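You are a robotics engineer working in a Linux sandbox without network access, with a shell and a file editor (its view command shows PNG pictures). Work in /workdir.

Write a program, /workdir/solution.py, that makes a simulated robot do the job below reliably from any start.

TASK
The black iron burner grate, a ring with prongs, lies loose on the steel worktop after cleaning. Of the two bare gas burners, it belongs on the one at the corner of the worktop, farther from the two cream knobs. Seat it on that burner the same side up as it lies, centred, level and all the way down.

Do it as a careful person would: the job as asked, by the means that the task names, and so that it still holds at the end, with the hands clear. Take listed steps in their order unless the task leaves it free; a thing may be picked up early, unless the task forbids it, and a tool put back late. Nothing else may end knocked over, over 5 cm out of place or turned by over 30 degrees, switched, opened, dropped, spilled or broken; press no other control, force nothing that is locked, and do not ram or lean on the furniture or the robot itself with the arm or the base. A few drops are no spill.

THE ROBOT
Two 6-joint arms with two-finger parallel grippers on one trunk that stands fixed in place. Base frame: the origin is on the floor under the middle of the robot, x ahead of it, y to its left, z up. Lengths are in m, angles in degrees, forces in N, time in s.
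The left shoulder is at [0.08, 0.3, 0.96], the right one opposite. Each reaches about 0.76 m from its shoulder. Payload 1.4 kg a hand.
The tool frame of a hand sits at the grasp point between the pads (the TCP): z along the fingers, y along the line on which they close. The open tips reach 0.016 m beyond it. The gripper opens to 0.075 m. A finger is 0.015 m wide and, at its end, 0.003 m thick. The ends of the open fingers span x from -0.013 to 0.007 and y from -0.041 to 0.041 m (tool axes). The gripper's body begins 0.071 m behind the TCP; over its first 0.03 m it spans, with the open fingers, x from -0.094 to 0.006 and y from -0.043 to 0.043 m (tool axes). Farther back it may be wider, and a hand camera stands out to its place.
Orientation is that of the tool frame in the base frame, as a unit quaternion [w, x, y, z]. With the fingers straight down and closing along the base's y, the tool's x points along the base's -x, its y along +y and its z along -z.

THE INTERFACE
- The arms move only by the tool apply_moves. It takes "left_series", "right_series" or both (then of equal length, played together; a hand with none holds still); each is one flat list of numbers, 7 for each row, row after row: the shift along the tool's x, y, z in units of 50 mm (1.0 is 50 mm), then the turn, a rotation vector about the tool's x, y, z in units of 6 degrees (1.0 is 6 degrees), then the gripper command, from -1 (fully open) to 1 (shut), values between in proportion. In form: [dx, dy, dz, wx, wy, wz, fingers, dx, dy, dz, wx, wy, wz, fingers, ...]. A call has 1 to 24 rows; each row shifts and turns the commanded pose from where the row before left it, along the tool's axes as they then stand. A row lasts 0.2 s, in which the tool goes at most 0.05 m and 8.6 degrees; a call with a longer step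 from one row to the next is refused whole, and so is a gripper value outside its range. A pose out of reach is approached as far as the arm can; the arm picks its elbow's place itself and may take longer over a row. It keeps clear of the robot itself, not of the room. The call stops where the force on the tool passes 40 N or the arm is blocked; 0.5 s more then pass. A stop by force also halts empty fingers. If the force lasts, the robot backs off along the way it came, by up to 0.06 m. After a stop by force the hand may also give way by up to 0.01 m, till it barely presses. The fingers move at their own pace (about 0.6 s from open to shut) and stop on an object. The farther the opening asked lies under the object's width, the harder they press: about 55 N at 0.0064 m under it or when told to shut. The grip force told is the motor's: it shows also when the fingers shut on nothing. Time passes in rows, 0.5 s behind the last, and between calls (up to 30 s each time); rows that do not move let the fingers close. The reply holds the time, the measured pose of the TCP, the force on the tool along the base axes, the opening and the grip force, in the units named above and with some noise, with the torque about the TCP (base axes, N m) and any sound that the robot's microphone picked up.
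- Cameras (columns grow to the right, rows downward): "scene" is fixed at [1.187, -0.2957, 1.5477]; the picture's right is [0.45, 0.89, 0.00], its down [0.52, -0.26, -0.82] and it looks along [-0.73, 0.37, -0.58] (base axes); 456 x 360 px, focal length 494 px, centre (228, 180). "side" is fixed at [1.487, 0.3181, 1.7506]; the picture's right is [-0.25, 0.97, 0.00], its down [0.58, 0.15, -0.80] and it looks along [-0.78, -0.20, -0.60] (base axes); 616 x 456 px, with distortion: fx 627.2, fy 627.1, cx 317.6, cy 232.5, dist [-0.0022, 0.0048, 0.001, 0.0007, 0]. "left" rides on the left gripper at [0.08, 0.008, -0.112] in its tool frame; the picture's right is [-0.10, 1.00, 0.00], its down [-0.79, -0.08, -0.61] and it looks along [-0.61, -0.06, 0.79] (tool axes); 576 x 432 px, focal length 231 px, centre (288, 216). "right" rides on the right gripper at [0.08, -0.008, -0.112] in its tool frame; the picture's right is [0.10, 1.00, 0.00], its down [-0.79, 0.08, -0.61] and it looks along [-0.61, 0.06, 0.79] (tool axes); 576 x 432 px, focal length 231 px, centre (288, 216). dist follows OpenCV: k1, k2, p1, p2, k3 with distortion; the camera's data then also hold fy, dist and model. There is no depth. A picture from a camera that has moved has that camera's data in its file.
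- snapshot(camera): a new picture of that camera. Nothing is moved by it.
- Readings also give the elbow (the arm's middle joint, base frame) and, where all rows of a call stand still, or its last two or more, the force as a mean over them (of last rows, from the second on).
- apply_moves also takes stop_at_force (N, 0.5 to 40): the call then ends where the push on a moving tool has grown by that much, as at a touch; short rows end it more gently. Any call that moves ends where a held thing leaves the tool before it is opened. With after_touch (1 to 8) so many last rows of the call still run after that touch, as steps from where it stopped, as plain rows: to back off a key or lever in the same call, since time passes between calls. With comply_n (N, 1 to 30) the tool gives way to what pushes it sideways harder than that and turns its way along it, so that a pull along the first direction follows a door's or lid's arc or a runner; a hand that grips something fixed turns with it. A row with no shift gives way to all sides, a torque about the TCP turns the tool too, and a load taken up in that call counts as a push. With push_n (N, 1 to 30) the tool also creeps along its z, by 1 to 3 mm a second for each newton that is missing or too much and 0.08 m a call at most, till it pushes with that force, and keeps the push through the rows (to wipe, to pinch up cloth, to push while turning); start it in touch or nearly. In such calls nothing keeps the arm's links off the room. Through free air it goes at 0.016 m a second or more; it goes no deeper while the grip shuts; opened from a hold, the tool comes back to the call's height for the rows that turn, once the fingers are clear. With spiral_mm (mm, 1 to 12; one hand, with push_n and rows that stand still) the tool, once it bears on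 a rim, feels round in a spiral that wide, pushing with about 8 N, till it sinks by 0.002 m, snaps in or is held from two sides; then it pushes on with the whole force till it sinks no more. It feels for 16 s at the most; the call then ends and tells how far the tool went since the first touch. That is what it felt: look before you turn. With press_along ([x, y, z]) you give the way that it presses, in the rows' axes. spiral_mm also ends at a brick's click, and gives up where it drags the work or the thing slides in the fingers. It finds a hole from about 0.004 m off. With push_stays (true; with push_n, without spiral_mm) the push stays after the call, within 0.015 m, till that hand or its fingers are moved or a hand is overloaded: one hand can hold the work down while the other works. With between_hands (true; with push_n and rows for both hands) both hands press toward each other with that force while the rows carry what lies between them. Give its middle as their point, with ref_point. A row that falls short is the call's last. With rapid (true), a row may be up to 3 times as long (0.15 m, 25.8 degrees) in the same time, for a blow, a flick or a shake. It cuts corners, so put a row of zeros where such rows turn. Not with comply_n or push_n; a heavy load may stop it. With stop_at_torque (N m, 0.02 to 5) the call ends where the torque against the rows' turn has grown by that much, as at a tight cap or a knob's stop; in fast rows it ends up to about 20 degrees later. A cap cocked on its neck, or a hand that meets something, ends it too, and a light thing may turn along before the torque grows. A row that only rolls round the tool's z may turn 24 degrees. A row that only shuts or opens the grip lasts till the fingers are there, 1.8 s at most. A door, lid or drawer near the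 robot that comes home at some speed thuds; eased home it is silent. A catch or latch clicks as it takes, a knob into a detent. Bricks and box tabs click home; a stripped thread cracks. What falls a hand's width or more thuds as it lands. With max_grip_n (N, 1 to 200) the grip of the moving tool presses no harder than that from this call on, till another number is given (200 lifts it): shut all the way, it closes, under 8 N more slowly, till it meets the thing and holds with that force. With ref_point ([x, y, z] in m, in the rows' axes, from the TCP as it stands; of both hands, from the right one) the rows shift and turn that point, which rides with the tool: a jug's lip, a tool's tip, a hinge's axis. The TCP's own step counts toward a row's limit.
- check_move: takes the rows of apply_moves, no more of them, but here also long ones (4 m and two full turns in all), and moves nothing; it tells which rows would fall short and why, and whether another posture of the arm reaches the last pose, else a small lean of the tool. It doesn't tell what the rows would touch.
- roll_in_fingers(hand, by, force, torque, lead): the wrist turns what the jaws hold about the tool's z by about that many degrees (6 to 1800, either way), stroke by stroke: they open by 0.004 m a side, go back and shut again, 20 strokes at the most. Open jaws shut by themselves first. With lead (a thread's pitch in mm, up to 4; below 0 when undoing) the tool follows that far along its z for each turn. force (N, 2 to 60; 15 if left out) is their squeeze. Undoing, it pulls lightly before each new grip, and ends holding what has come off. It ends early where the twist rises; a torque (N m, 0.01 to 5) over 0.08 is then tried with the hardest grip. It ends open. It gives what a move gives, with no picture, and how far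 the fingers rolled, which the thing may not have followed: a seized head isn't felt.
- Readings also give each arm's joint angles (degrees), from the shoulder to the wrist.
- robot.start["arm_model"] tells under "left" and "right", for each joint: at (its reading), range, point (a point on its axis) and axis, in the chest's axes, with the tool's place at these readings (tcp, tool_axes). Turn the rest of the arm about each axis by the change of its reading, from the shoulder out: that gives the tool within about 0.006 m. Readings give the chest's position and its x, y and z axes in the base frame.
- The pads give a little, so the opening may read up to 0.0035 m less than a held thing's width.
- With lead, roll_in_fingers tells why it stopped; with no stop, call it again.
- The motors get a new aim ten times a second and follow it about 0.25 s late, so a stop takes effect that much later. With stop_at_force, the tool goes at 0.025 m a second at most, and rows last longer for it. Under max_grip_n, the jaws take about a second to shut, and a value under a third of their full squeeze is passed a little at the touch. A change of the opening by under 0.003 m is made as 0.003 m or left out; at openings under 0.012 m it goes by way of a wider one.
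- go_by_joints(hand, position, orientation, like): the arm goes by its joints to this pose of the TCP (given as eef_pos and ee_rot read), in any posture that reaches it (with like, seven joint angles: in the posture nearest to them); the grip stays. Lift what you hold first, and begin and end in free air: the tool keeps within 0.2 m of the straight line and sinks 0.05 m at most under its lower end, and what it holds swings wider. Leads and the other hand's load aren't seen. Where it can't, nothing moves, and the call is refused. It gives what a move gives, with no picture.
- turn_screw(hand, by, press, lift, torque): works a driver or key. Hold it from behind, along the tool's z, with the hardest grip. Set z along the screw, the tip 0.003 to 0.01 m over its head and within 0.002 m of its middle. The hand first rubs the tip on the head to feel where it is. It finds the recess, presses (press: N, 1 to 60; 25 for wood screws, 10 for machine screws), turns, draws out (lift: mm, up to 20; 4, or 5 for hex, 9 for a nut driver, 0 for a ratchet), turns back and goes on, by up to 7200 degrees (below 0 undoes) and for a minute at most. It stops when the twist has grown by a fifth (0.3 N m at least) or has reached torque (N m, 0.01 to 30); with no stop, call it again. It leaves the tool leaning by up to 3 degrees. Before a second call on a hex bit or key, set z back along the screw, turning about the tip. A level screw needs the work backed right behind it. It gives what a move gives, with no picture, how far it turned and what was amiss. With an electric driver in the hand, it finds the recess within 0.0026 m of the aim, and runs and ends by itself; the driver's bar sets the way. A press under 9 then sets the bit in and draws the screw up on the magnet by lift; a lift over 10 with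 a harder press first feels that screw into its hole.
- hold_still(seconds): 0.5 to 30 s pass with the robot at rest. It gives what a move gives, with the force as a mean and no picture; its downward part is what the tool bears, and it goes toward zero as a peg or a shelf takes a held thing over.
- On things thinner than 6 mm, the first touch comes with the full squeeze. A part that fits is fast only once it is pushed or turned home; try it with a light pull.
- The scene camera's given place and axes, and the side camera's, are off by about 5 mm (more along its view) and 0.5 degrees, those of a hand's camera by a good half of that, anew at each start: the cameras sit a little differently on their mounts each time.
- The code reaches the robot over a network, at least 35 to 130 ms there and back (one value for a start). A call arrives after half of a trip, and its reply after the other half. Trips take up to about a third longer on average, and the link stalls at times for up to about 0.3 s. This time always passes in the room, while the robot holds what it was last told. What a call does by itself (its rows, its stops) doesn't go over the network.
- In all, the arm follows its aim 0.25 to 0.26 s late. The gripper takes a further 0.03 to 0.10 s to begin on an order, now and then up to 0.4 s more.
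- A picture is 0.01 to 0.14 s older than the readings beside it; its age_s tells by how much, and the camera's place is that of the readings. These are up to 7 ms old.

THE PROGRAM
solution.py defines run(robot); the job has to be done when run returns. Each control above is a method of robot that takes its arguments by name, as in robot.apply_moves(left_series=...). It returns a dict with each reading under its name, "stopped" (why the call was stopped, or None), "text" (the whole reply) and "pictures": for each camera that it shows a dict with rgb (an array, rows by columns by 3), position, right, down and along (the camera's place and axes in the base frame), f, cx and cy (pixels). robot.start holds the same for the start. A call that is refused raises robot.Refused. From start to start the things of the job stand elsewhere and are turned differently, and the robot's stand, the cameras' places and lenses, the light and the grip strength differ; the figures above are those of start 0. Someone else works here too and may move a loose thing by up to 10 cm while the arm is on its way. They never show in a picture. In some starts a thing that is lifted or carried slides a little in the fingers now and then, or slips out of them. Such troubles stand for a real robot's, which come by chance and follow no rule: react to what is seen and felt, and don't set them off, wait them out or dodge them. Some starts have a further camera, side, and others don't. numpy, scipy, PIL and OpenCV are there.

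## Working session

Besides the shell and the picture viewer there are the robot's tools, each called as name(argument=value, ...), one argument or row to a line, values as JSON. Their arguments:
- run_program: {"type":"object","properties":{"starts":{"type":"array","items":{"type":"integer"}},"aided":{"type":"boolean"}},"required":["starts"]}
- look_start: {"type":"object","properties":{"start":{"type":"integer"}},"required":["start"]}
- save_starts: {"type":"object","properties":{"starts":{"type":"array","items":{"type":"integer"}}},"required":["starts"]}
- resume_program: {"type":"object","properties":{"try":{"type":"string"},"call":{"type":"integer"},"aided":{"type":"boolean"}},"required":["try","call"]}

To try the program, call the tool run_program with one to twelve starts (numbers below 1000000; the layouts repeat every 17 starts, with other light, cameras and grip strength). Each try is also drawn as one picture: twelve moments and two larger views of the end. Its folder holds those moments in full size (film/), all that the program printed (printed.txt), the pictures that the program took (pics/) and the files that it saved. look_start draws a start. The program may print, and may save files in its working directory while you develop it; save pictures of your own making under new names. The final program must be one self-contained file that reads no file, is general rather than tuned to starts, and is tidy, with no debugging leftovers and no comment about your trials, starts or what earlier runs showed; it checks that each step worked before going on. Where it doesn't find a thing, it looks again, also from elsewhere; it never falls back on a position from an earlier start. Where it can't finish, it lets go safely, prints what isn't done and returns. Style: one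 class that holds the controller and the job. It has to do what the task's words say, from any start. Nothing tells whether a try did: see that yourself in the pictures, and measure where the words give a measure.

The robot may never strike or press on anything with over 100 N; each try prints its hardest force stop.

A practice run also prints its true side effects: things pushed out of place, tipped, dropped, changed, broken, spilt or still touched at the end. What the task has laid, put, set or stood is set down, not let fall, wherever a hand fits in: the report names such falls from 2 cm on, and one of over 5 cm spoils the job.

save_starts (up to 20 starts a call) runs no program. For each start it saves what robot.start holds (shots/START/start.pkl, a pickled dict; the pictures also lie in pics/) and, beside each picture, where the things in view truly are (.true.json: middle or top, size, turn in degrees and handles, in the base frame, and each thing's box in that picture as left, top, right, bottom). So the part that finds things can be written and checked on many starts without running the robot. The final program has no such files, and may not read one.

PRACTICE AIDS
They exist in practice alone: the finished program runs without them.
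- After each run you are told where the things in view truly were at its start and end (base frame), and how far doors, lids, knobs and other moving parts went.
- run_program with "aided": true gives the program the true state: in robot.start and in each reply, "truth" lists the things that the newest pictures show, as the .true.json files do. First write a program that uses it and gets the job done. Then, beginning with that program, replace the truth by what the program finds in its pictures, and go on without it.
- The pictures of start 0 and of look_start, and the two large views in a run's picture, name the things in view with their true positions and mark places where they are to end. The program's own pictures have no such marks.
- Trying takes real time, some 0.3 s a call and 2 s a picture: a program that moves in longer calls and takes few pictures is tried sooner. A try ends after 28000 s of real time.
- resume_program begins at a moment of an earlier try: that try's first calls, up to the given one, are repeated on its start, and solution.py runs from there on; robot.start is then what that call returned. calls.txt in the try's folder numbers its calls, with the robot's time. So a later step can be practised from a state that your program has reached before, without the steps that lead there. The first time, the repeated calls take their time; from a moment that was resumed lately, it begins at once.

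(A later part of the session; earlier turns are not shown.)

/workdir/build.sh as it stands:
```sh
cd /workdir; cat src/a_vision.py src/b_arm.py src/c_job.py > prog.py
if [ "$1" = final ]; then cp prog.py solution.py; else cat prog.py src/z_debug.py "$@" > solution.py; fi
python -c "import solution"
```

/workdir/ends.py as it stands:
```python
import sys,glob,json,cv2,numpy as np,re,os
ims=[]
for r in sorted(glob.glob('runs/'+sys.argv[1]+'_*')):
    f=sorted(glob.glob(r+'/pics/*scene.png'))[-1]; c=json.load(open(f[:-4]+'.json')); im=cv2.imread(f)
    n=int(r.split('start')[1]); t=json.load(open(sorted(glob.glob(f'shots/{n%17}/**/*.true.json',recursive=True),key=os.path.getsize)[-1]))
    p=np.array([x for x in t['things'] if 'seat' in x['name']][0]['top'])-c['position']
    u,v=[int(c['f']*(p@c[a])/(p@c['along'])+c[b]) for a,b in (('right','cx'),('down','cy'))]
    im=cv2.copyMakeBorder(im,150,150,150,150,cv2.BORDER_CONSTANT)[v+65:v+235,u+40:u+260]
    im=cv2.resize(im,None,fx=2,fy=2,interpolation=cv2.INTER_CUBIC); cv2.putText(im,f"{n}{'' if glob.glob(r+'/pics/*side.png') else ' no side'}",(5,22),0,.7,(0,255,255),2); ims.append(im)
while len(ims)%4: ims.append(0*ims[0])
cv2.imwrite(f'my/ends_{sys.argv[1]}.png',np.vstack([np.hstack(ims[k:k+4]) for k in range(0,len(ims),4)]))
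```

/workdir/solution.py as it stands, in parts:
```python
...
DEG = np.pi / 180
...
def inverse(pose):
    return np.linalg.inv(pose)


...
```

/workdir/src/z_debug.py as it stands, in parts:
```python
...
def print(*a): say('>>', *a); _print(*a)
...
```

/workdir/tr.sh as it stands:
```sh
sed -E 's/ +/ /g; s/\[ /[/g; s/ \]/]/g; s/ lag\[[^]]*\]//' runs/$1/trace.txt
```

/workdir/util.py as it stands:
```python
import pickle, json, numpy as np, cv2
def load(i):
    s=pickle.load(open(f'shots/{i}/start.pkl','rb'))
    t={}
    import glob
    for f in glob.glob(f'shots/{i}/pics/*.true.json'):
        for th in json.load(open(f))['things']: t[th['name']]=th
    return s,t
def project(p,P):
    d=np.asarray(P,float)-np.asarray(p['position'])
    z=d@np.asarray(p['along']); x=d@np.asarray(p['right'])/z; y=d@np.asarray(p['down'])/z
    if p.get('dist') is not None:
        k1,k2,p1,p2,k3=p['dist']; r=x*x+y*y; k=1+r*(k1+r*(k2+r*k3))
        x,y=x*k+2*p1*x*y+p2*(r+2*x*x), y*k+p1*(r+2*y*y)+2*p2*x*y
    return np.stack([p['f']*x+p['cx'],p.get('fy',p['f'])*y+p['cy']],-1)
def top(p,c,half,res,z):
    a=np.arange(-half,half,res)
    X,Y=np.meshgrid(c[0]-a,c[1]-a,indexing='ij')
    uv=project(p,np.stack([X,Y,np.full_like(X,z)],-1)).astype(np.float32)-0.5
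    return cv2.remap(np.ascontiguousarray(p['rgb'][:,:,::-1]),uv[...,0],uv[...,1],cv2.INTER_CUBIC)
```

View /workdir/my/ends_012.png

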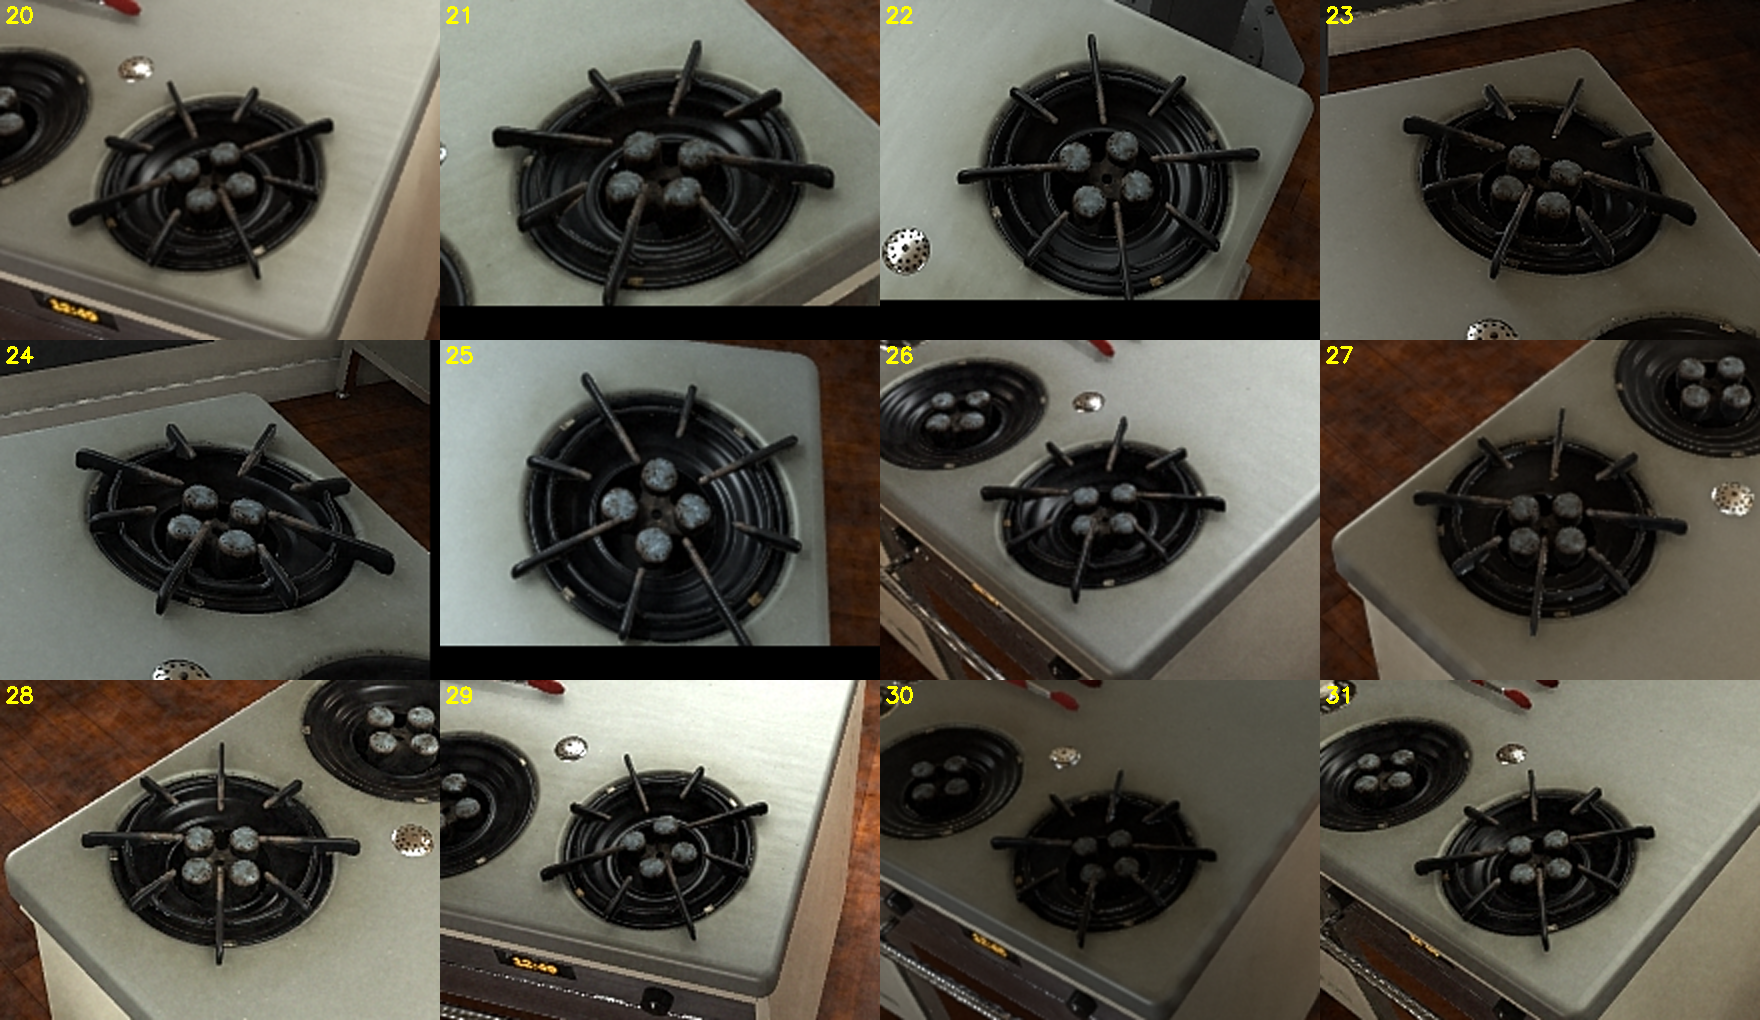

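run_program(
  starts=[32,33,34,35,36,1003,20417,51234,170014,333333,600011,987654],
)

```text
start 32: the program ran to its end; ended at 109 s after 65 calls; force stops 0; side effects: none; picture: runs/013_start32/film.png
truly, at the start (base frame, m): burner grate middle [0.686, -0.162, 0.922], turned -117.0 degrees; right burner's grate seat top [0.679, 0.157, 0.91], turned -180.0 degrees; drip bowl middle [0.679, 0.157, 0.893], turned -180.0 degrees
truly, at the end (base frame, m): burner grate middle [0.68, 0.156, 0.92], turned -84.0 degrees; right burner's grate seat top [0.679, 0.157, 0.91], turned -180.0 degrees
A step failed: the grate isn't where it was seen.
Done: the grate was last seen 2 mm from the corner burner's middle.

start 33: the program ran to its end; ended at 64 s after 40 calls; force stops 0; side effects: none; picture: runs/013_start33/film.png
truly, at the start (base frame, m): burner grate middle [0.598, -0.068, 0.922], turned 47.0 degrees; right burner's grate seat top [0.629, 0.157, 0.91], turned -180.0 degrees; drip bowl middle [0.629, 0.157, 0.893], turned -180.0 degrees
truly, at the end (base frame, m): burner grate middle [0.629, 0.157, 0.92], turned 70.0 degrees; right burner's grate seat top [0.629, 0.157, 0.91], turned -180.0 degrees
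Done: the grate was last seen 1 mm from the corner burner's middle.

start 34: the program ran to its end; ended at 200 s after 140 calls; force stops 0; side effects: none; picture: runs/013_start34/film.png
truly, at the start (base frame, m): burner grate middle [0.615, -0.113, 0.922], turned -146.0 degrees; right burner's grate seat top [0.629, 0.207, 0.91], turned -180.0 degrees; drip bowl middle [0.629, 0.207, 0.893], turned -180.0 degrees
truly, at the end (base frame, m): burner grate middle [0.629, 0.21, 0.92], turned -102.0 degrees; right burner's grate seat top [0.629, 0.207, 0.91], turned -180.0 degrees
A step failed: stopped in row 7 (right hand): the held thing left the tool; the commanded pose is now the measured one.
A step failed: stopped in row 7 (left hand): the held thing left the tool; the commanded pose is now the measured one.
A step failed: stopped in row 10 (left hand): the held thing left the tool; the commanded pose is now the measured one.
Done: the grate was last seen 2 mm from the corner burner's middle.

start 35: the program ran to its end; ended at 92 s after 56 calls; force stops 0; side effects: none; picture: runs/013_start35/film.png
truly, at the start (base frame, m): burner grate middle [0.595, -0.207, 0.922], turned 61.0 degrees; right burner's grate seat top [0.629, 0.107, 0.91], turned -180.0 degrees; oven temperature dial middle [0.611, 0.22, 0.726], turned to 0.0 degrees (shut 0.0, open 260.0); drip bowl middle [0.629, 0.107, 0.893], turned -180.0 degrees
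truly, at the end (base frame, m): burner grate middle [0.627, 0.107, 0.92], turned 91.0 degrees; right burner's grate seat top [0.629, 0.107, 0.91], turned -180.0 degrees
truly, parts that move: oven temperature dial turns from 0 (shut) to 260 (open) degrees: 0 at the start, 0 to 0 on the way, 0 at the end; oven mode dial turns from 0 (shut) to 270 (open) degrees: 0 at the start, 0 to 0 on the way, 0 at the end
Done: the grate was last seen 2 mm from the corner burner's middle.

start 36: the program ran to its end; ended at 98 s after 62 calls; force stops 0; side effects: none; picture: runs/013_start36/film.png
truly, at the start (base frame, m): burner grate middle [0.6, -0.106, 0.922], turned 3.0 degrees; right burner's grate seat top [0.629, 0.107, 0.91], turned -180.0 degrees; oven temperature dial middle [0.611, 0.22, 0.726], turned to 0.0 degrees (shut 0.0, open 260.0); drip bowl middle [0.629, 0.107, 0.893], turned -180.0 degrees
truly, at the end (base frame, m): burner grate middle [0.627, 0.109, 0.92], turned 0.0 degrees; right burner's grate seat top [0.629, 0.107, 0.91], turned -180.0 degrees
truly, parts that move: oven temperature dial turns from 0 (shut) to 260 (open) degrees: 0 at the start, 0 to 0 on the way, 0 at the end; oven mode dial turns from 0 (shut) to 270 (open) degrees: 0 at the start, 0 to 0 on the way, 0 at the end
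Done: the grate was last seen 2 mm from the corner burner's middle.

start 1003: the program ran to its end; ended at 193 s after 134 calls; force stops 0; side effects: none; picture: runs/013_start1003/film.png
truly, at the start (base frame, m): burner grate middle [0.615, -0.113, 0.922], turned -146.0 degrees; right burner's grate seat top [0.629, 0.207, 0.91], turned -180.0 degrees; drip bowl middle [0.629, 0.207, 0.893], turned -180.0 degrees; oven temperature dial middle [0.611, 0.32, 0.726], turned to 0.0 degrees (shut 0.0, open 260.0)
truly, at the end (base frame, m): burner grate middle [0.628, 0.207, 0.92], turned -91.0 degrees; right burner's grate seat top [0.629, 0.207, 0.91], turned -180.0 degrees
truly, parts that move: oven temperature dial turns from 0 (shut) to 260 (open) degrees: 0 at the start, 0 to 0 on the way, 0 at the end; oven mode dial turns from 0 (shut) to 270 (open) degrees: 0 at the start, 0 to 0 on the way, 0 at the end
A step failed: stopped in row 12 (right hand): the held thing left the tool; the commanded pose is now the measured one.
A step failed: the grate isn't where it was seen.
A step failed: stopped in row 6 (left hand): the held thing left the tool; the commanded pose is now the measured one.
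Done: the grate was last seen 1 mm from the corner burner's middle.

start 20417: the program ran to its end; ended at 106 s after 69 calls; force stops 0; side effects: none; picture: runs/013_start20417/film.png
truly, at the start (base frame, m): burner grate middle [0.615, -0.113, 0.922], turned -146.0 degrees; right burner's grate seat top [0.629, 0.207, 0.91], turned -180.0 degrees; drip bowl middle [0.629, 0.207, 0.893], turned -180.0 degrees
truly, at the end (base frame, m): burner grate middle [0.627, 0.208, 0.92], turned -100.0 degrees; right burner's grate seat top [0.629, 0.207, 0.91], turned -180.0 degrees
Done: the grate was last seen 1 mm from the corner burner's middle.

start 51234: the program ran to its end; ended at 62 s after 40 calls; force stops 0; side effects: none; picture: runs/013_start51234/film.png
truly, at the start (base frame, m): burner grate middle [0.595, -0.159, 0.922], turned -32.0 degrees; right burner's grate seat top [0.629, 0.057, 0.91], turned -180.0 degrees; drip bowl middle [0.629, 0.057, 0.893], turned -180.0 degrees
truly, at the end (base frame, m): burner grate middle [0.629, 0.059, 0.92], turned -19.0 degrees; right burner's grate seat top [0.629, 0.057, 0.91], turned -180.0 degrees
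Done: the grate was last seen 1 mm from the corner burner's middle.

start 170014: the program ran to its end; ended at 115 s after 73 calls; force stops 0; side effects: none; picture: runs/013_start170014/film.png
truly, at the start (base frame, m): burner grate middle [0.675, -0.17, 0.922], turned -151.0 degrees; right burner's grate seat top [0.679, 0.157, 0.91], turned -180.0 degrees; oven temperature dial middle [0.661, 0.27, 0.726], turned to 0.0 degrees (shut 0.0, open 260.0); drip bowl middle [0.679, 0.157, 0.893], turned -180.0 degrees
truly, at the end (base frame, m): burner grate middle [0.679, 0.159, 0.92], turned -84.0 degrees; right burner's grate seat top [0.679, 0.157, 0.91], turned -180.0 degrees
truly, parts that move: oven temperature dial turns from 0 (shut) to 260 (open) degrees: 0 at the start, 0 to 0 on the way, 0 at the end; oven mode dial turns from 0 (shut) to 270 (open) degrees: 0 at the start, 0 to 0 on the way, 0 at the end
Done: the grate was last seen 2 mm from the corner burner's middle.

start 333333: the program ran to its end; ended at 104 s after 64 calls; force stops 0; side effects: none; picture: runs/013_start333333/film.png
truly, at the start (base frame, m): burner grate middle [0.675, -0.17, 0.922], turned -151.0 degrees; right burner's grate seat top [0.679, 0.157, 0.91], turned -180.0 degrees; oven temperature dial middle [0.661, 0.27, 0.726], turned to 0.0 degrees (shut 0.0, open 260.0); drip bowl middle [0.679, 0.157, 0.893], turned -180.0 degrees
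truly, at the end (base frame, m): burner grate middle [0.68, 0.16, 0.92], turned -100.0 degrees; right burner's grate seat top [0.679, 0.157, 0.91], turned -180.0 degrees
truly, parts that move: oven temperature dial turns from 0 (shut) to 260 (open) degrees: 0 at the start, 0 to 0 on the way, 0 at the end; oven mode dial turns from 0 (shut) to 270 (open) degrees: 0 at the start, 0 to 0 on the way, 0 at the end
Done: the grate was last seen 3 mm from the corner burner's middle.

start 600011: the program ran to its end; ended at 85 s after 55 calls; force stops 0; side effects: none; picture: runs/013_start600011/film.png
truly, at the start (base frame, m): burner grate middle [0.595, -0.159, 0.922], turned -32.0 degrees; right burner's grate seat top [0.629, 0.057, 0.91], turned -180.0 degrees; oven temperature dial middle [0.611, 0.17, 0.726], turned to 0.0 degrees (shut 0.0, open 260.0); drip bowl middle [0.629, 0.057, 0.893], turned -180.0 degrees
truly, at the end (base frame, m): burner grate middle [0.628, 0.055, 0.92], turned -20.0 degrees; right burner's grate seat top [0.629, 0.057, 0.91], turned -180.0 degrees
truly, parts that move: oven temperature dial turns from 0 (shut) to 260 (open) degrees: 0 at the start, 0 to 0 on the way, 0 at the end
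A step failed: stopped in row 6 (right hand): the held thing left the tool; the commanded pose is now the measured one.
Done: the grate was last seen 1 mm from the corner burner's middle.

start 987654: the program ran to its end; ended at 141 s after 93 calls; force stops 0; side effects: none; picture: runs/013_start987654/film.png
truly, at the start (base frame, m): burner grate middle [0.678, -0.224, 0.922], turned -165.0 degrees; right burner's grate seat top [0.679, 0.107, 0.91], turned -180.0 degrees; oven temperature dial middle [0.661, 0.22, 0.726], turned to 0.0 degrees (shut 0.0, open 260.0); drip bowl middle [0.679, 0.107, 0.893], turned -180.0 degrees
truly, at the end (base frame, m): burner grate middle [0.68, 0.109, 0.92], turned -84.0 degrees; right burner's grate seat top [0.679, 0.107, 0.91], turned -180.0 degrees
truly, parts that move: oven temperature dial turns from 0 (shut) to 260 (open) degrees: 0 at the start, 0 to 0 on the way, 0 at the end; oven mode dial turns from 0 (shut) to 270 (open) degrees: 0 at the start, 0 to 0 on the way, 0 at the end
A step failed: stopped in row 5 (left hand): the held thing left the tool; the commanded pose is now the measured one.
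Done: the grate was last seen 1 mm from the corner burner's middle.
```

```bash
cd /workdir && cp solution.py my/final_013.py && bash build.sh && cat runs/013_start34/calls.txt | cut -c1-150 | sed -n 15,32p
```

```text
15 24.4 s apply_moves
16 25.3 s apply_moves
17 26.1 s apply_moves
18 26.8 s apply_moves
19 27.6 s apply_moves
20 28.3 s apply_moves
21 28.4 s snapshot
22 29.9 s apply_moves
23 32.3 s apply_moves
24 33.8 s apply_moves
25 35.4 s apply_moves
26 36.1 s apply_moves
27 41.5 s apply_moves
28 43.0 s apply_moves
29 43.1 s snapshot
30 44.3 s snapshot
31 50.9 s apply_moves
32 52.5 s apply_moves
```

run_program(
  starts=[34,1003,20,987654,600011],
  aided=true,
)

```text
start 34: the program ran to its end; ended at 160 s after 111 calls; force stops 0; side effects: none; picture: runs/014_start34/film.png
truly, at the start (base frame, m): burner grate middle [0.615, -0.113, 0.922], turned -146.0 degrees; right burner's grate seat top [0.629, 0.207, 0.91], turned -180.0 degrees; drip bowl middle [0.629, 0.207, 0.893], turned -180.0 degrees
truly, at the end (base frame, m): burner grate middle [0.628, 0.209, 0.92], turned -99.0 degrees; right burner's grate seat top [0.629, 0.207, 0.91], turned -180.0 degrees
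A step failed: the grate isn't where it was seen.
A step failed: stopped in row 8 (right hand): the held thing left the tool; the commanded pose is now the measured one.
Done: the grate was last seen 1 mm from the corner burner's middle.

start 1003: the program ran to its end; ended at 198 s after 140 calls; force stops 0; side effects: none; picture: runs/014_start1003/film.png
truly, at the start (base frame, m): burner grate middle [0.615, -0.113, 0.922], turned -146.0 degrees; right burner's grate seat top [0.629, 0.207, 0.91], turned -180.0 degrees; drip bowl middle [0.629, 0.207, 0.893], turned -180.0 degrees; oven temperature dial middle [0.611, 0.32, 0.726], turned to 0.0 degrees (shut 0.0, open 260.0)
truly, at the end (base frame, m): burner grate middle [0.628, 0.21, 0.92], turned -99.0 degrees; right burner's grate seat top [0.629, 0.207, 0.91], turned -180.0 degrees
truly, parts that move: oven temperature dial turns from 0 (shut) to 260 (open) degrees: 0 at the start, 0 to 0 on the way, 0 at the end; oven mode dial turns from 0 (shut) to 270 (open) degrees: 0 at the start, 0 to 0 on the way, 0 at the end
A step failed: stopped in row 7 (right hand): the held thing left the tool; the commanded pose is now the measured one.
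A step failed: stopped in row 14 (left hand): the held thing left the tool; the commanded pose is now the measured one.
A step failed: stopped in row 7 (left hand): the held thing left the tool; the commanded pose is now the measured one.
Done: the grate was last seen 2 mm from the corner burner's middle.

start 20: the program ran to its end; ended at 56 s after 35 calls; force stops 0; side effects: none; picture: runs/014_start20/film.png
truly, at the start (base frame, m): burner grate middle [0.572, -0.08, 0.922], turned -176.0 degrees; right burner's grate seat top [0.629, 0.157, 0.91], turned -180.0 degrees; oven temperature dial middle [0.611, 0.27, 0.726], turned to 0.0 degrees (shut 0.0, open 260.0); drip bowl middle [0.629, 0.157, 0.893], turned -180.0 degrees
truly, at the end (base frame, m): burner grate middle [0.629, 0.159, 0.92], turned -175.0 degrees; right burner's grate seat top [0.629, 0.157, 0.91], turned -180.0 degrees
truly, parts that move: oven temperature dial turns from 0 (shut) to 260 (open) degrees: 0 at the start, 0 to 0 on the way, 0 at the end; oven mode dial turns from 0 (shut) to 270 (open) degrees: 0 at the start, 0 to 0 on the way, 0 at the end
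Done: the grate was last seen 1 mm from the corner burner's middle.

start 987654: the program ran to its end; ended at 136 s after 96 calls; force stops 0; side effects: none; picture: runs/014_start987654/film.png
truly, at the start (base frame, m): burner grate middle [0.678, -0.224, 0.922], turned -165.0 degrees; right burner's grate seat top [0.679, 0.107, 0.91], turned -180.0 degrees; oven temperature dial middle [0.661, 0.22, 0.726], turned to 0.0 degrees (shut 0.0, open 260.0); drip bowl middle [0.679, 0.107, 0.893], turned -180.0 degrees
truly, at the end (base frame, m): burner grate middle [0.68, 0.11, 0.92], turned -89.0 degrees; right burner's grate seat top [0.679, 0.107, 0.91], turned -180.0 degrees
truly, parts that move: oven temperature dial turns from 0 (shut) to 260 (open) degrees: 0 at the start, 0 to 0 on the way, 0 at the end; oven mode dial turns from 0 (shut) to 270 (open) degrees: 0 at the start, 0 to 0 on the way, 0 at the end
A step failed: stopped in row 13 (right hand): the held thing left the tool; the commanded pose is now the measured one.
Done: the grate was last seen 2 mm from the corner burner's middle.

start 600011: the program ran to its end; ended at 53 s after 35 calls; force stops 0; side effects: none; picture: runs/014_start600011/film.png
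truly, at the start (base frame, m): burner grate middle [0.595, -0.159, 0.922], turned -32.0 degrees; right burner's grate seat top [0.629, 0.057, 0.91], turned -180.0 degrees; oven temperature dial middle [0.611, 0.17, 0.726], turned to 0.0 degrees (shut 0.0, open 260.0); drip bowl middle [0.629, 0.057, 0.893], turned -180.0 degrees
truly, at the end (base frame, m): burner grate middle [0.628, 0.055, 0.92], turned -20.0 degrees; right burner's grate seat top [0.629, 0.057, 0.91], turned -180.0 degrees
truly, parts that move: oven temperature dial turns from 0 (shut) to 260 (open) degrees: 0 at the start, 0 to 0 on the way, 0 at the end
Done: the grate was last seen 1 mm from the corner burner's middle.
```

```bash
cd /workdir && cp my/final_013.py solution.py && cat > t_slip.py <<'E'
from dev import *
import glob
R=[]
for run in sorted(sum((glob.glob(f'runs/{p}_*') for p in ('008','009','010','011','014')),[])):
    log=pickle.load(open(run+'/log.pkl','rb')); cur=None; last=None
    for k,a,o in log:
        if k=='leg': leg=a; cur=None
        if k=='sight': G=o['pose']
        if k=='apply_moves':
            last=o
            if cur and o['stopped']: cur['slip']=1
        if k=='state' and o['who'] and o['who'][-2:]==['take','set_grip']:
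            m=(inverse(o['tool'])@G@leg.hold)[:3,3]*1000
            cur=dict(run=run[5:],hand=a[0],tilt=round(np.arccos(-leg.hold[2,2])/DEG),miss=m.round(1),w=last[a+'_grip_width']*1000,f=last[a+'_grasp_force'],slip=0)
            if cur['w']>30: R.append(cur)
for r in R:
    if r['slip']: print(r)
for s in 0,1:
    a=np.array([[r['tilt'],*r['miss'],r['w'],r['f']] for r in R if r['slip']==s]); print('slipped' if s else 'held',len(a),'mean',a.mean(0).round(1),'std',a.std(0).round(1),'min',a.min(0).round(1),'max',a.max(0).round(1))
E
python t_slip.py; for r in 014_start34 014_start1003; do bash tr.sh $r | grep -E "afar|==|>>|carry" | cut -c1-150; done
```

```text
{'run': '008_start14', 'hand': 'l', 'tilt': 44, 'miss': array([-2.8,  0.2, -1.2]), 'w': 57.2, 'f': 55.2, 'slip': 1}
{'run': '008_start2', 'hand': 'l', 'tilt': 48, 'miss': array([-1.6, -0.4,  1.7]), 'w': 57.3, 'f': 51.0, 'slip': 1}
{'run': '008_start7', 'hand': 'r', 'tilt': 40, 'miss': array([-2.2, -2.1, -0.1]), 'w': 57.3, 'f': 55.6, 'slip': 1}
{'run': '009_start14', 'hand': 'r', 'tilt': 48, 'miss': array([ 2.1,  0.2, -2.3]), 'w': 57.2, 'f': 54.9, 'slip': 1}
{'run': '009_start19', 'hand': 'l', 'tilt': 48, 'miss': array([-0.1,  1. , -1.5]), 'w': 57.2, 'f': 50.5, 'slip': 1}
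{'run': '010_start9', 'hand': 'l', 'tilt': 48, 'miss': array([ 2.1, -0.1, -0. ]), 'w': 57.3, 'f': 49.8, 'slip': 1}
{'run': '010_start9', 'hand': 'l', 'tilt': 48, 'miss': array([ 0.6, -0.9, -1.2]), 'w': 57.3, 'f': 50.2, 'slip': 1}
{'run': '014_start1003', 'hand': 'r', 'tilt': 40, 'miss': array([ 3. , -0.4, -0.5]), 'w': 57.3, 'f': 54.7, 'slip': 1}
{'run': '014_start1003', 'hand': 'l', 'tilt': 40, 'miss': array([ 1.4, -0.8, -0. ]), 'w': 57.3, 'f': 55.2, 'slip': 1}
{'run': '014_start1003', 'hand': 'l', 'tilt': 40, 'miss': array([-2.2,  0.6, -2.4]), 'w': 57.3, 'f': 54.5, 'slip': 1}
{'run': '014_start34', 'hand': 'r', 'tilt': 40, 'miss': array([-2.7,  0.9, -1.4]), 'w': 57.3, 'f': 55.3, 'slip': 1}
{'run': '014_start987654', 'hand': 'r', 'tilt': 44, 'miss': array([ 0.6,  0.2, -1.5]), 'w': 57.3, 'f': 49.9, 'slip': 1}
held 64 mean [43.2 -0.   0.2 -0.4 57.3 52.3] std [4.4 1.6 1.2 1.3 0.1 2.3] min [30.  -4.1 -2.8 -3.5 57.  49.5] max [48.   5.1  2.2  2.8 57.5 58.8]
slipped 12 mean [44.  -0.2 -0.1 -0.9 57.3 53.1] std [3.7 2.  0.8 1.1 0.  2.4] min [40.  -2.8 -2.1 -2.4 57.2 49.8] max [48.   3.   1.   1.7 57.3 55.6]
 afar [-11.2 -320.3] yaw34 sl0.0 ['[-10.5 -319.] sh0.96 n824', '[-11.9 -318.4] sh0.93 n833'] true[-14. -320.] t0
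== right tilt35 az34 at[0.556 -0.039 0.925] turn46 to[-0.045 -0.195] 
>> A step failed: the grate isn't where it was seen.
 afar [-30.3 -386.6] yaw34 sl0.0 ['[-28.2 -386.9] sh0.94 n817', '[-32.3 -386.3] sh0.93 n839'] true[-34. -386.] t0
== right tilt40 az34 at[0.536 -0.105 0.925] turn46 to[-0.045 -0.18] 
 50.3 carry r n 7 p[0.54 -0.104 0.951] e[1.2 0.3 -0.9][-0.5 0.1 0.2] m87 F11 w57.3 | [0.596, -0.178] y-145.0 t0 [0.923, 0.949]
 52.6 carry r n17 p[0.553 -0.048 1.009] e[0. 0. 0.][-0. 0. 0.] m68 F4 w0.0 stopped in row 8 (right hand): the held thing left the tool; the commanded 
>> A step failed: stopped in row 8 (right hand): the held thing left the tool; the commanded pose is now the measured one.
 afar [-25.5 -353.7] yaw42 sl0.0 ['[-23.5 -354.] sh0.94 n835', '[-27.4 -353.4] sh0.94 n850'] true[-29. -353.] t0
== right tilt40 az42 at[0.532 -0.08 0.925] turn39 to[-0.045 -0.18] 
 82.5 carry r n 7 p[0.54 -0.078 0.956] e[3.2 2.1 3.5][0.4 -0.4 0.5] m78 F11 w57.3 | [0.602, -0.143] y-138.0 t1 [0.926, 0.954]
 83.2 carry r n 1 p[0.539 -0.078 0.955] e[2.4 1.4 2.][0.3 -0.2 0.5] m78 F10 w57.3 | [0.601, -0.143] y-138.0 t1 [0.924, 0.952]
 86.6 carry r n14 p[0.491 0.037 0.959] e[-0.1 -1.1 6.][0.4 -0.5 -0.3] m34 F16 w57.3 | [0.583, 0.022] y-100.0 t0 [0.929, 0.955]
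 87.3 carry r n 1 p[0.492 0.038 0.955] e[0.2 -0.1 2.][0.1 -0.3 0.2] m33 F20 w57.3 | [0.583, 0.024] y-99.0 t0 [0.926, 0.95]
 afar [-42.4 -182.8] yaw-9 sl0.0 ['[-41.2 -183.] sh0.95 n743', '[-43.7 -182.6] sh0.91 n663'] true[-44. -182.] t0
== left tilt40 az-9 at[0.591 0.119 0.931] turn0 to[-0. 0.] 
125.3 carry l n 7 p[0.597 0.122 0.942] e[-2.1 0.9 0.6][-0.2 0.6 0.] m32 F9 w57.3 | [0.582, 0.028] y-99.0 t0 [0.925, 0.951]
128.5 carry l n13 p[0.639 0.305 0.948] e[-2.7 1. 6.7][-0.4 -0. 0.7] m21 F12 w57.3 | [0.625, 0.214] y-99.0 t1 [0.931, 0.96]
129.3 carry l n 1 p[0.641 0.306 0.943] e[-0.2 1.3 1.][0. 0.1 -0.1] m20 F18 w57.3 | [0.626, 0.214] y-99.0 t1 [0.926, 0.953]
 afar [-2.5 6.2] yaw-9 sl0.0 ['[-1.9 6.4] sh0.96 n82', '[-2.8 6.1] sh1.00 n149'] true[-3. 7.] t0
 afar [0.3 2.9] yaw-9 sl0.0 ['[0.8 2.9] sh0.95 n91', '[-0.1 2.9] sh0.98 n138'] true[0. 4.] t0
 afar [-0.9 0.8] yaw-9 sl0.0 ['[-0.4 0.7] sh0.95 n93', '[-1.3 0.8] sh0.97 n131'] true[-1. 2.] t0
 afar [-1.1 0.8] yaw-9 sl0.0 ['[-1. 0.8] sh0.95 n144', '[-1.2 0.9] sh0.92 n151'] true[-1. 2.] t0
>> Done: the grate was last seen 1 mm from the corner burner's middle.
 afar [-14.6 -319.5] yaw34 sl0.0 ['[0.2 -325.9] sh0.98 n826', '[-15.5 -319.3] sh0.92 n753'] true[-14. -320.] t0
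== right tilt40 az34 at[0.571 -0.033 0.93] turn47 to[-0.045 -0.21] 
 24.1 carry r n 7 p[0.589 -0.025 1.005] e[0. 0. 0.][0. 0. -0.] m46 F2 w0.0 stopped in row 7 (right hand): the held thing left the tool; the commanded 
>> A step failed: stopped in row 7 (right hand): the held thing left the tool; the commanded pose is now the measured one.
 afar [-17.7 -317.4] yaw34 sl0.0 ['[-16.3 -317.7] sh0.98 n830', '[-19.3 -317.1] sh0.93 n754'] true[-17. -318.] t0
== right tilt40 az34 at[0.568 -0.031 0.93] turn47 to[-0.045 -0.21] 
 53.1 carry r n 7 p[0.565 -0.031 0.963] e[4.4 1.9 5.2][0.8 -0.9 0.2] m50 F9 w57.3 | [0.615, -0.107] y-145.0 t1 [0.926, 0.956]
 53.8 carry r n 1 p[0.563 -0.032 0.961] e[2.5 1.4 2.7][0.1 -0.7 0.] m51 F4 w57.3 | [0.614, -0.109] y-146.0 t1 [0.927, 0.953]
 57.8 carry r n17 p[0.501 0.008 0.967] e[1.3 -1.6 8.5][0.7 -0.8 0.] m40 F11 w57.3 | [0.592, -0.009] y-99.0 t1 [0.928, 0.955]
 58.8 carry r n 1 p[0.498 0.011 0.961] e[-0.9 1. 2.8][0.2 -0.5 0.3] m41 F6 w57.3 | [0.589, -0.006] y-99.0 t1 [0.921, 0.949]
 afar [-40.3 -214.8] yaw-9 sl0.0 ['[-39.4 -215.2] sh0.97 n894', '[-41.5 -214.3] sh0.93 n713'] true[-40. -215.] t0
== left tilt40 az-9 at[0.611 0.088 0.93] turn-0 to[-0. 0.] 
103.1 carry l n 7 p[0.605 0.088 0.951] e[-0.1 -0.2 7.1][-0.6 -0.3 0.2] m16 F11 w57.3 | [0.588, -0.006] y-99.0 t1 [0.932, 0.958]
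103.9 carry l n 1 p[0.606 0.087 0.947] e[1. -1.4 3.4][-0.7 -0.7 0.2] m18 F7 w57.3 | [0.59, -0.006] y-99.0 t1 [0.928, 0.955]
107.8 carry l n14 p[0.66 0.288 0.984] e[0. 0. 0.][0. -0. 0.] m14 F1 w0.0 stopped in row 14 (left hand): the held thing left the tool; the commanded po
>> A step failed: stopped in row 14 (left hand): the held thing left the tool; the commanded pose is now the measured one.
 afar [0. -13.5] yaw-9 sl0.0 ['[0.2 -12.8] sh0.82 n181', '[-0.2 -14.3] sh0.88 n168'] true[0. -13.] t0
== left tilt40 az-9 at[0.651 0.291 0.93] turn-0 to[-0. 0.] 
138.1 carry l n 7 p[0.653 0.279 0.975] e[0. 0. 0.][0. 0. 0.] m19 F11 w0.0 stopped in row 7 (left hand): the held thing left the tool; the commanded po
>> A step failed: stopped in row 7 (left hand): the held thing left the tool; the commanded pose is now the measured one.
 afar [-7.6 -12.6] yaw-9 sl0.0 ['[-7.8 -11.6] sh0.83 n184', '[-7.5 -13.4] sh0.84 n199'] true[-8. -12.] t0
== left tilt40 az-9 at[0.632 0.288 0.93] turn-0 to[-0. 0.] 
162.9 carry l n 7 p[0.634 0.283 0.932] e[-1. -1.3 -6.4][-0.1 1.1 -0.1] m25 F8 w57.3 | [0.619, 0.194] y-99.0 t1 [0.916, 0.943]
163.6 carry l n 1 p[0.634 0.284 0.932] e[-1. -0.6 -6.1][-0.3 1.1 -0.1] m25 F10 w57.3 | [0.619, 0.194] y-99.0 t1 [0.916, 0.943]
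164.4 carry l n 1 p[0.635 0.283 0.933] e[-0.6 -1.3 -5.4][-0.2 0.6 -0.1] m26 F11 w57.3 | [0.62, 0.194] y-99.0 t1 [0.917, 0.943]
165.1 carry l n 1 p[0.635 0.283 0.938] e[-0.2 -1.3 -0.6][-0.2 -0. -0.1] m26 F18 w57.3 | [0.62, 0.194] y-99.0 t0 [0.922, 0.947]
165.9 carry l n 1 p[0.642 0.294 0.956] e[-1.3 -3. 17.][-0.1 -1.8 0.1] m20 F11 w57.3 | [0.626, 0.203] y-99.0 t2 [0.936, 0.97]
166.7 carry l n 1 p[0.644 0.295 0.942] e[0.9 -1.6 3.4][-0.3 -0.3 -0.1] m18 F13 w57.3 | [0.627, 0.204] y-100.0 t1 [0.926, 0.953]
 afar [-1.7 -2.] yaw-10 sl0.0 ['[-1.8 -0.7] sh0.86 n85', '[-1.6 -2.7] sh0.80 n138'] true[-2. -1.] t0
 afar [-2.4 1.3] yaw-10 sl0.0 ['[-2.7 2.5] sh0.87 n75', '[-2.2 0.6] sh0.76 n135'] true[-3. 2.] t0
 afar [-0.4 1.6] yaw-10 sl0.0 [None, '[-0.4 1.6] sh0.78 n138'] true[-1. 3.] t0
 afar [-0.2 2.2] yaw-10 sl0.0 ['[0.1 3.1] sh0.89 n144', '[-0.4 1.6] sh0.88 n208'] true[-1. 3.] t0
>> Done: the grate was last seen 2 mm from the corner burner's middle.
```

```bash
cd /workdir && md5sum solution.py my/final_013.py && wc -l solution.py && python ends.py 013 && ls runs
```

```text
d66b1d5944b20b2723004e794c5cc216  solution.py
d66b1d5944b20b2723004e794c5cc216  my/final_013.py
894 solution.py
002_start0
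003_start1
004_start1
005_start0
005_start10
005_start5
006_start0
006_start10
006_start3
006_start5
007_start0
007_start10
007_start3
007_start5
008_start1
008_start11
008_start12
008_start13
008_start14
008_start15
008_start2
008_start4
008_start6
008_start7
008_start8
008_start9
009_start14
009_start15
009_start16
009_start17
009_start18
009_start19
009_start2
009_start8
010_start11
010_start13
010_start16
010_start18
010_start8
010_start9
011_start11
011_start15
011_start16
012_start20
012_start21
012_start22
012_start23
012_start24
012_start25
012_start26
012_start27
012_start28
012_start29
012_start30
012_start31
013_start1003
013_start170014
013_start20417
013_start32
013_start33
013_start333333
013_start34
013_start35
013_start36
013_start51234
013_start600011
013_start987654
014_start1003
014_start20
014_start34
014_start600011
014_start987654
```

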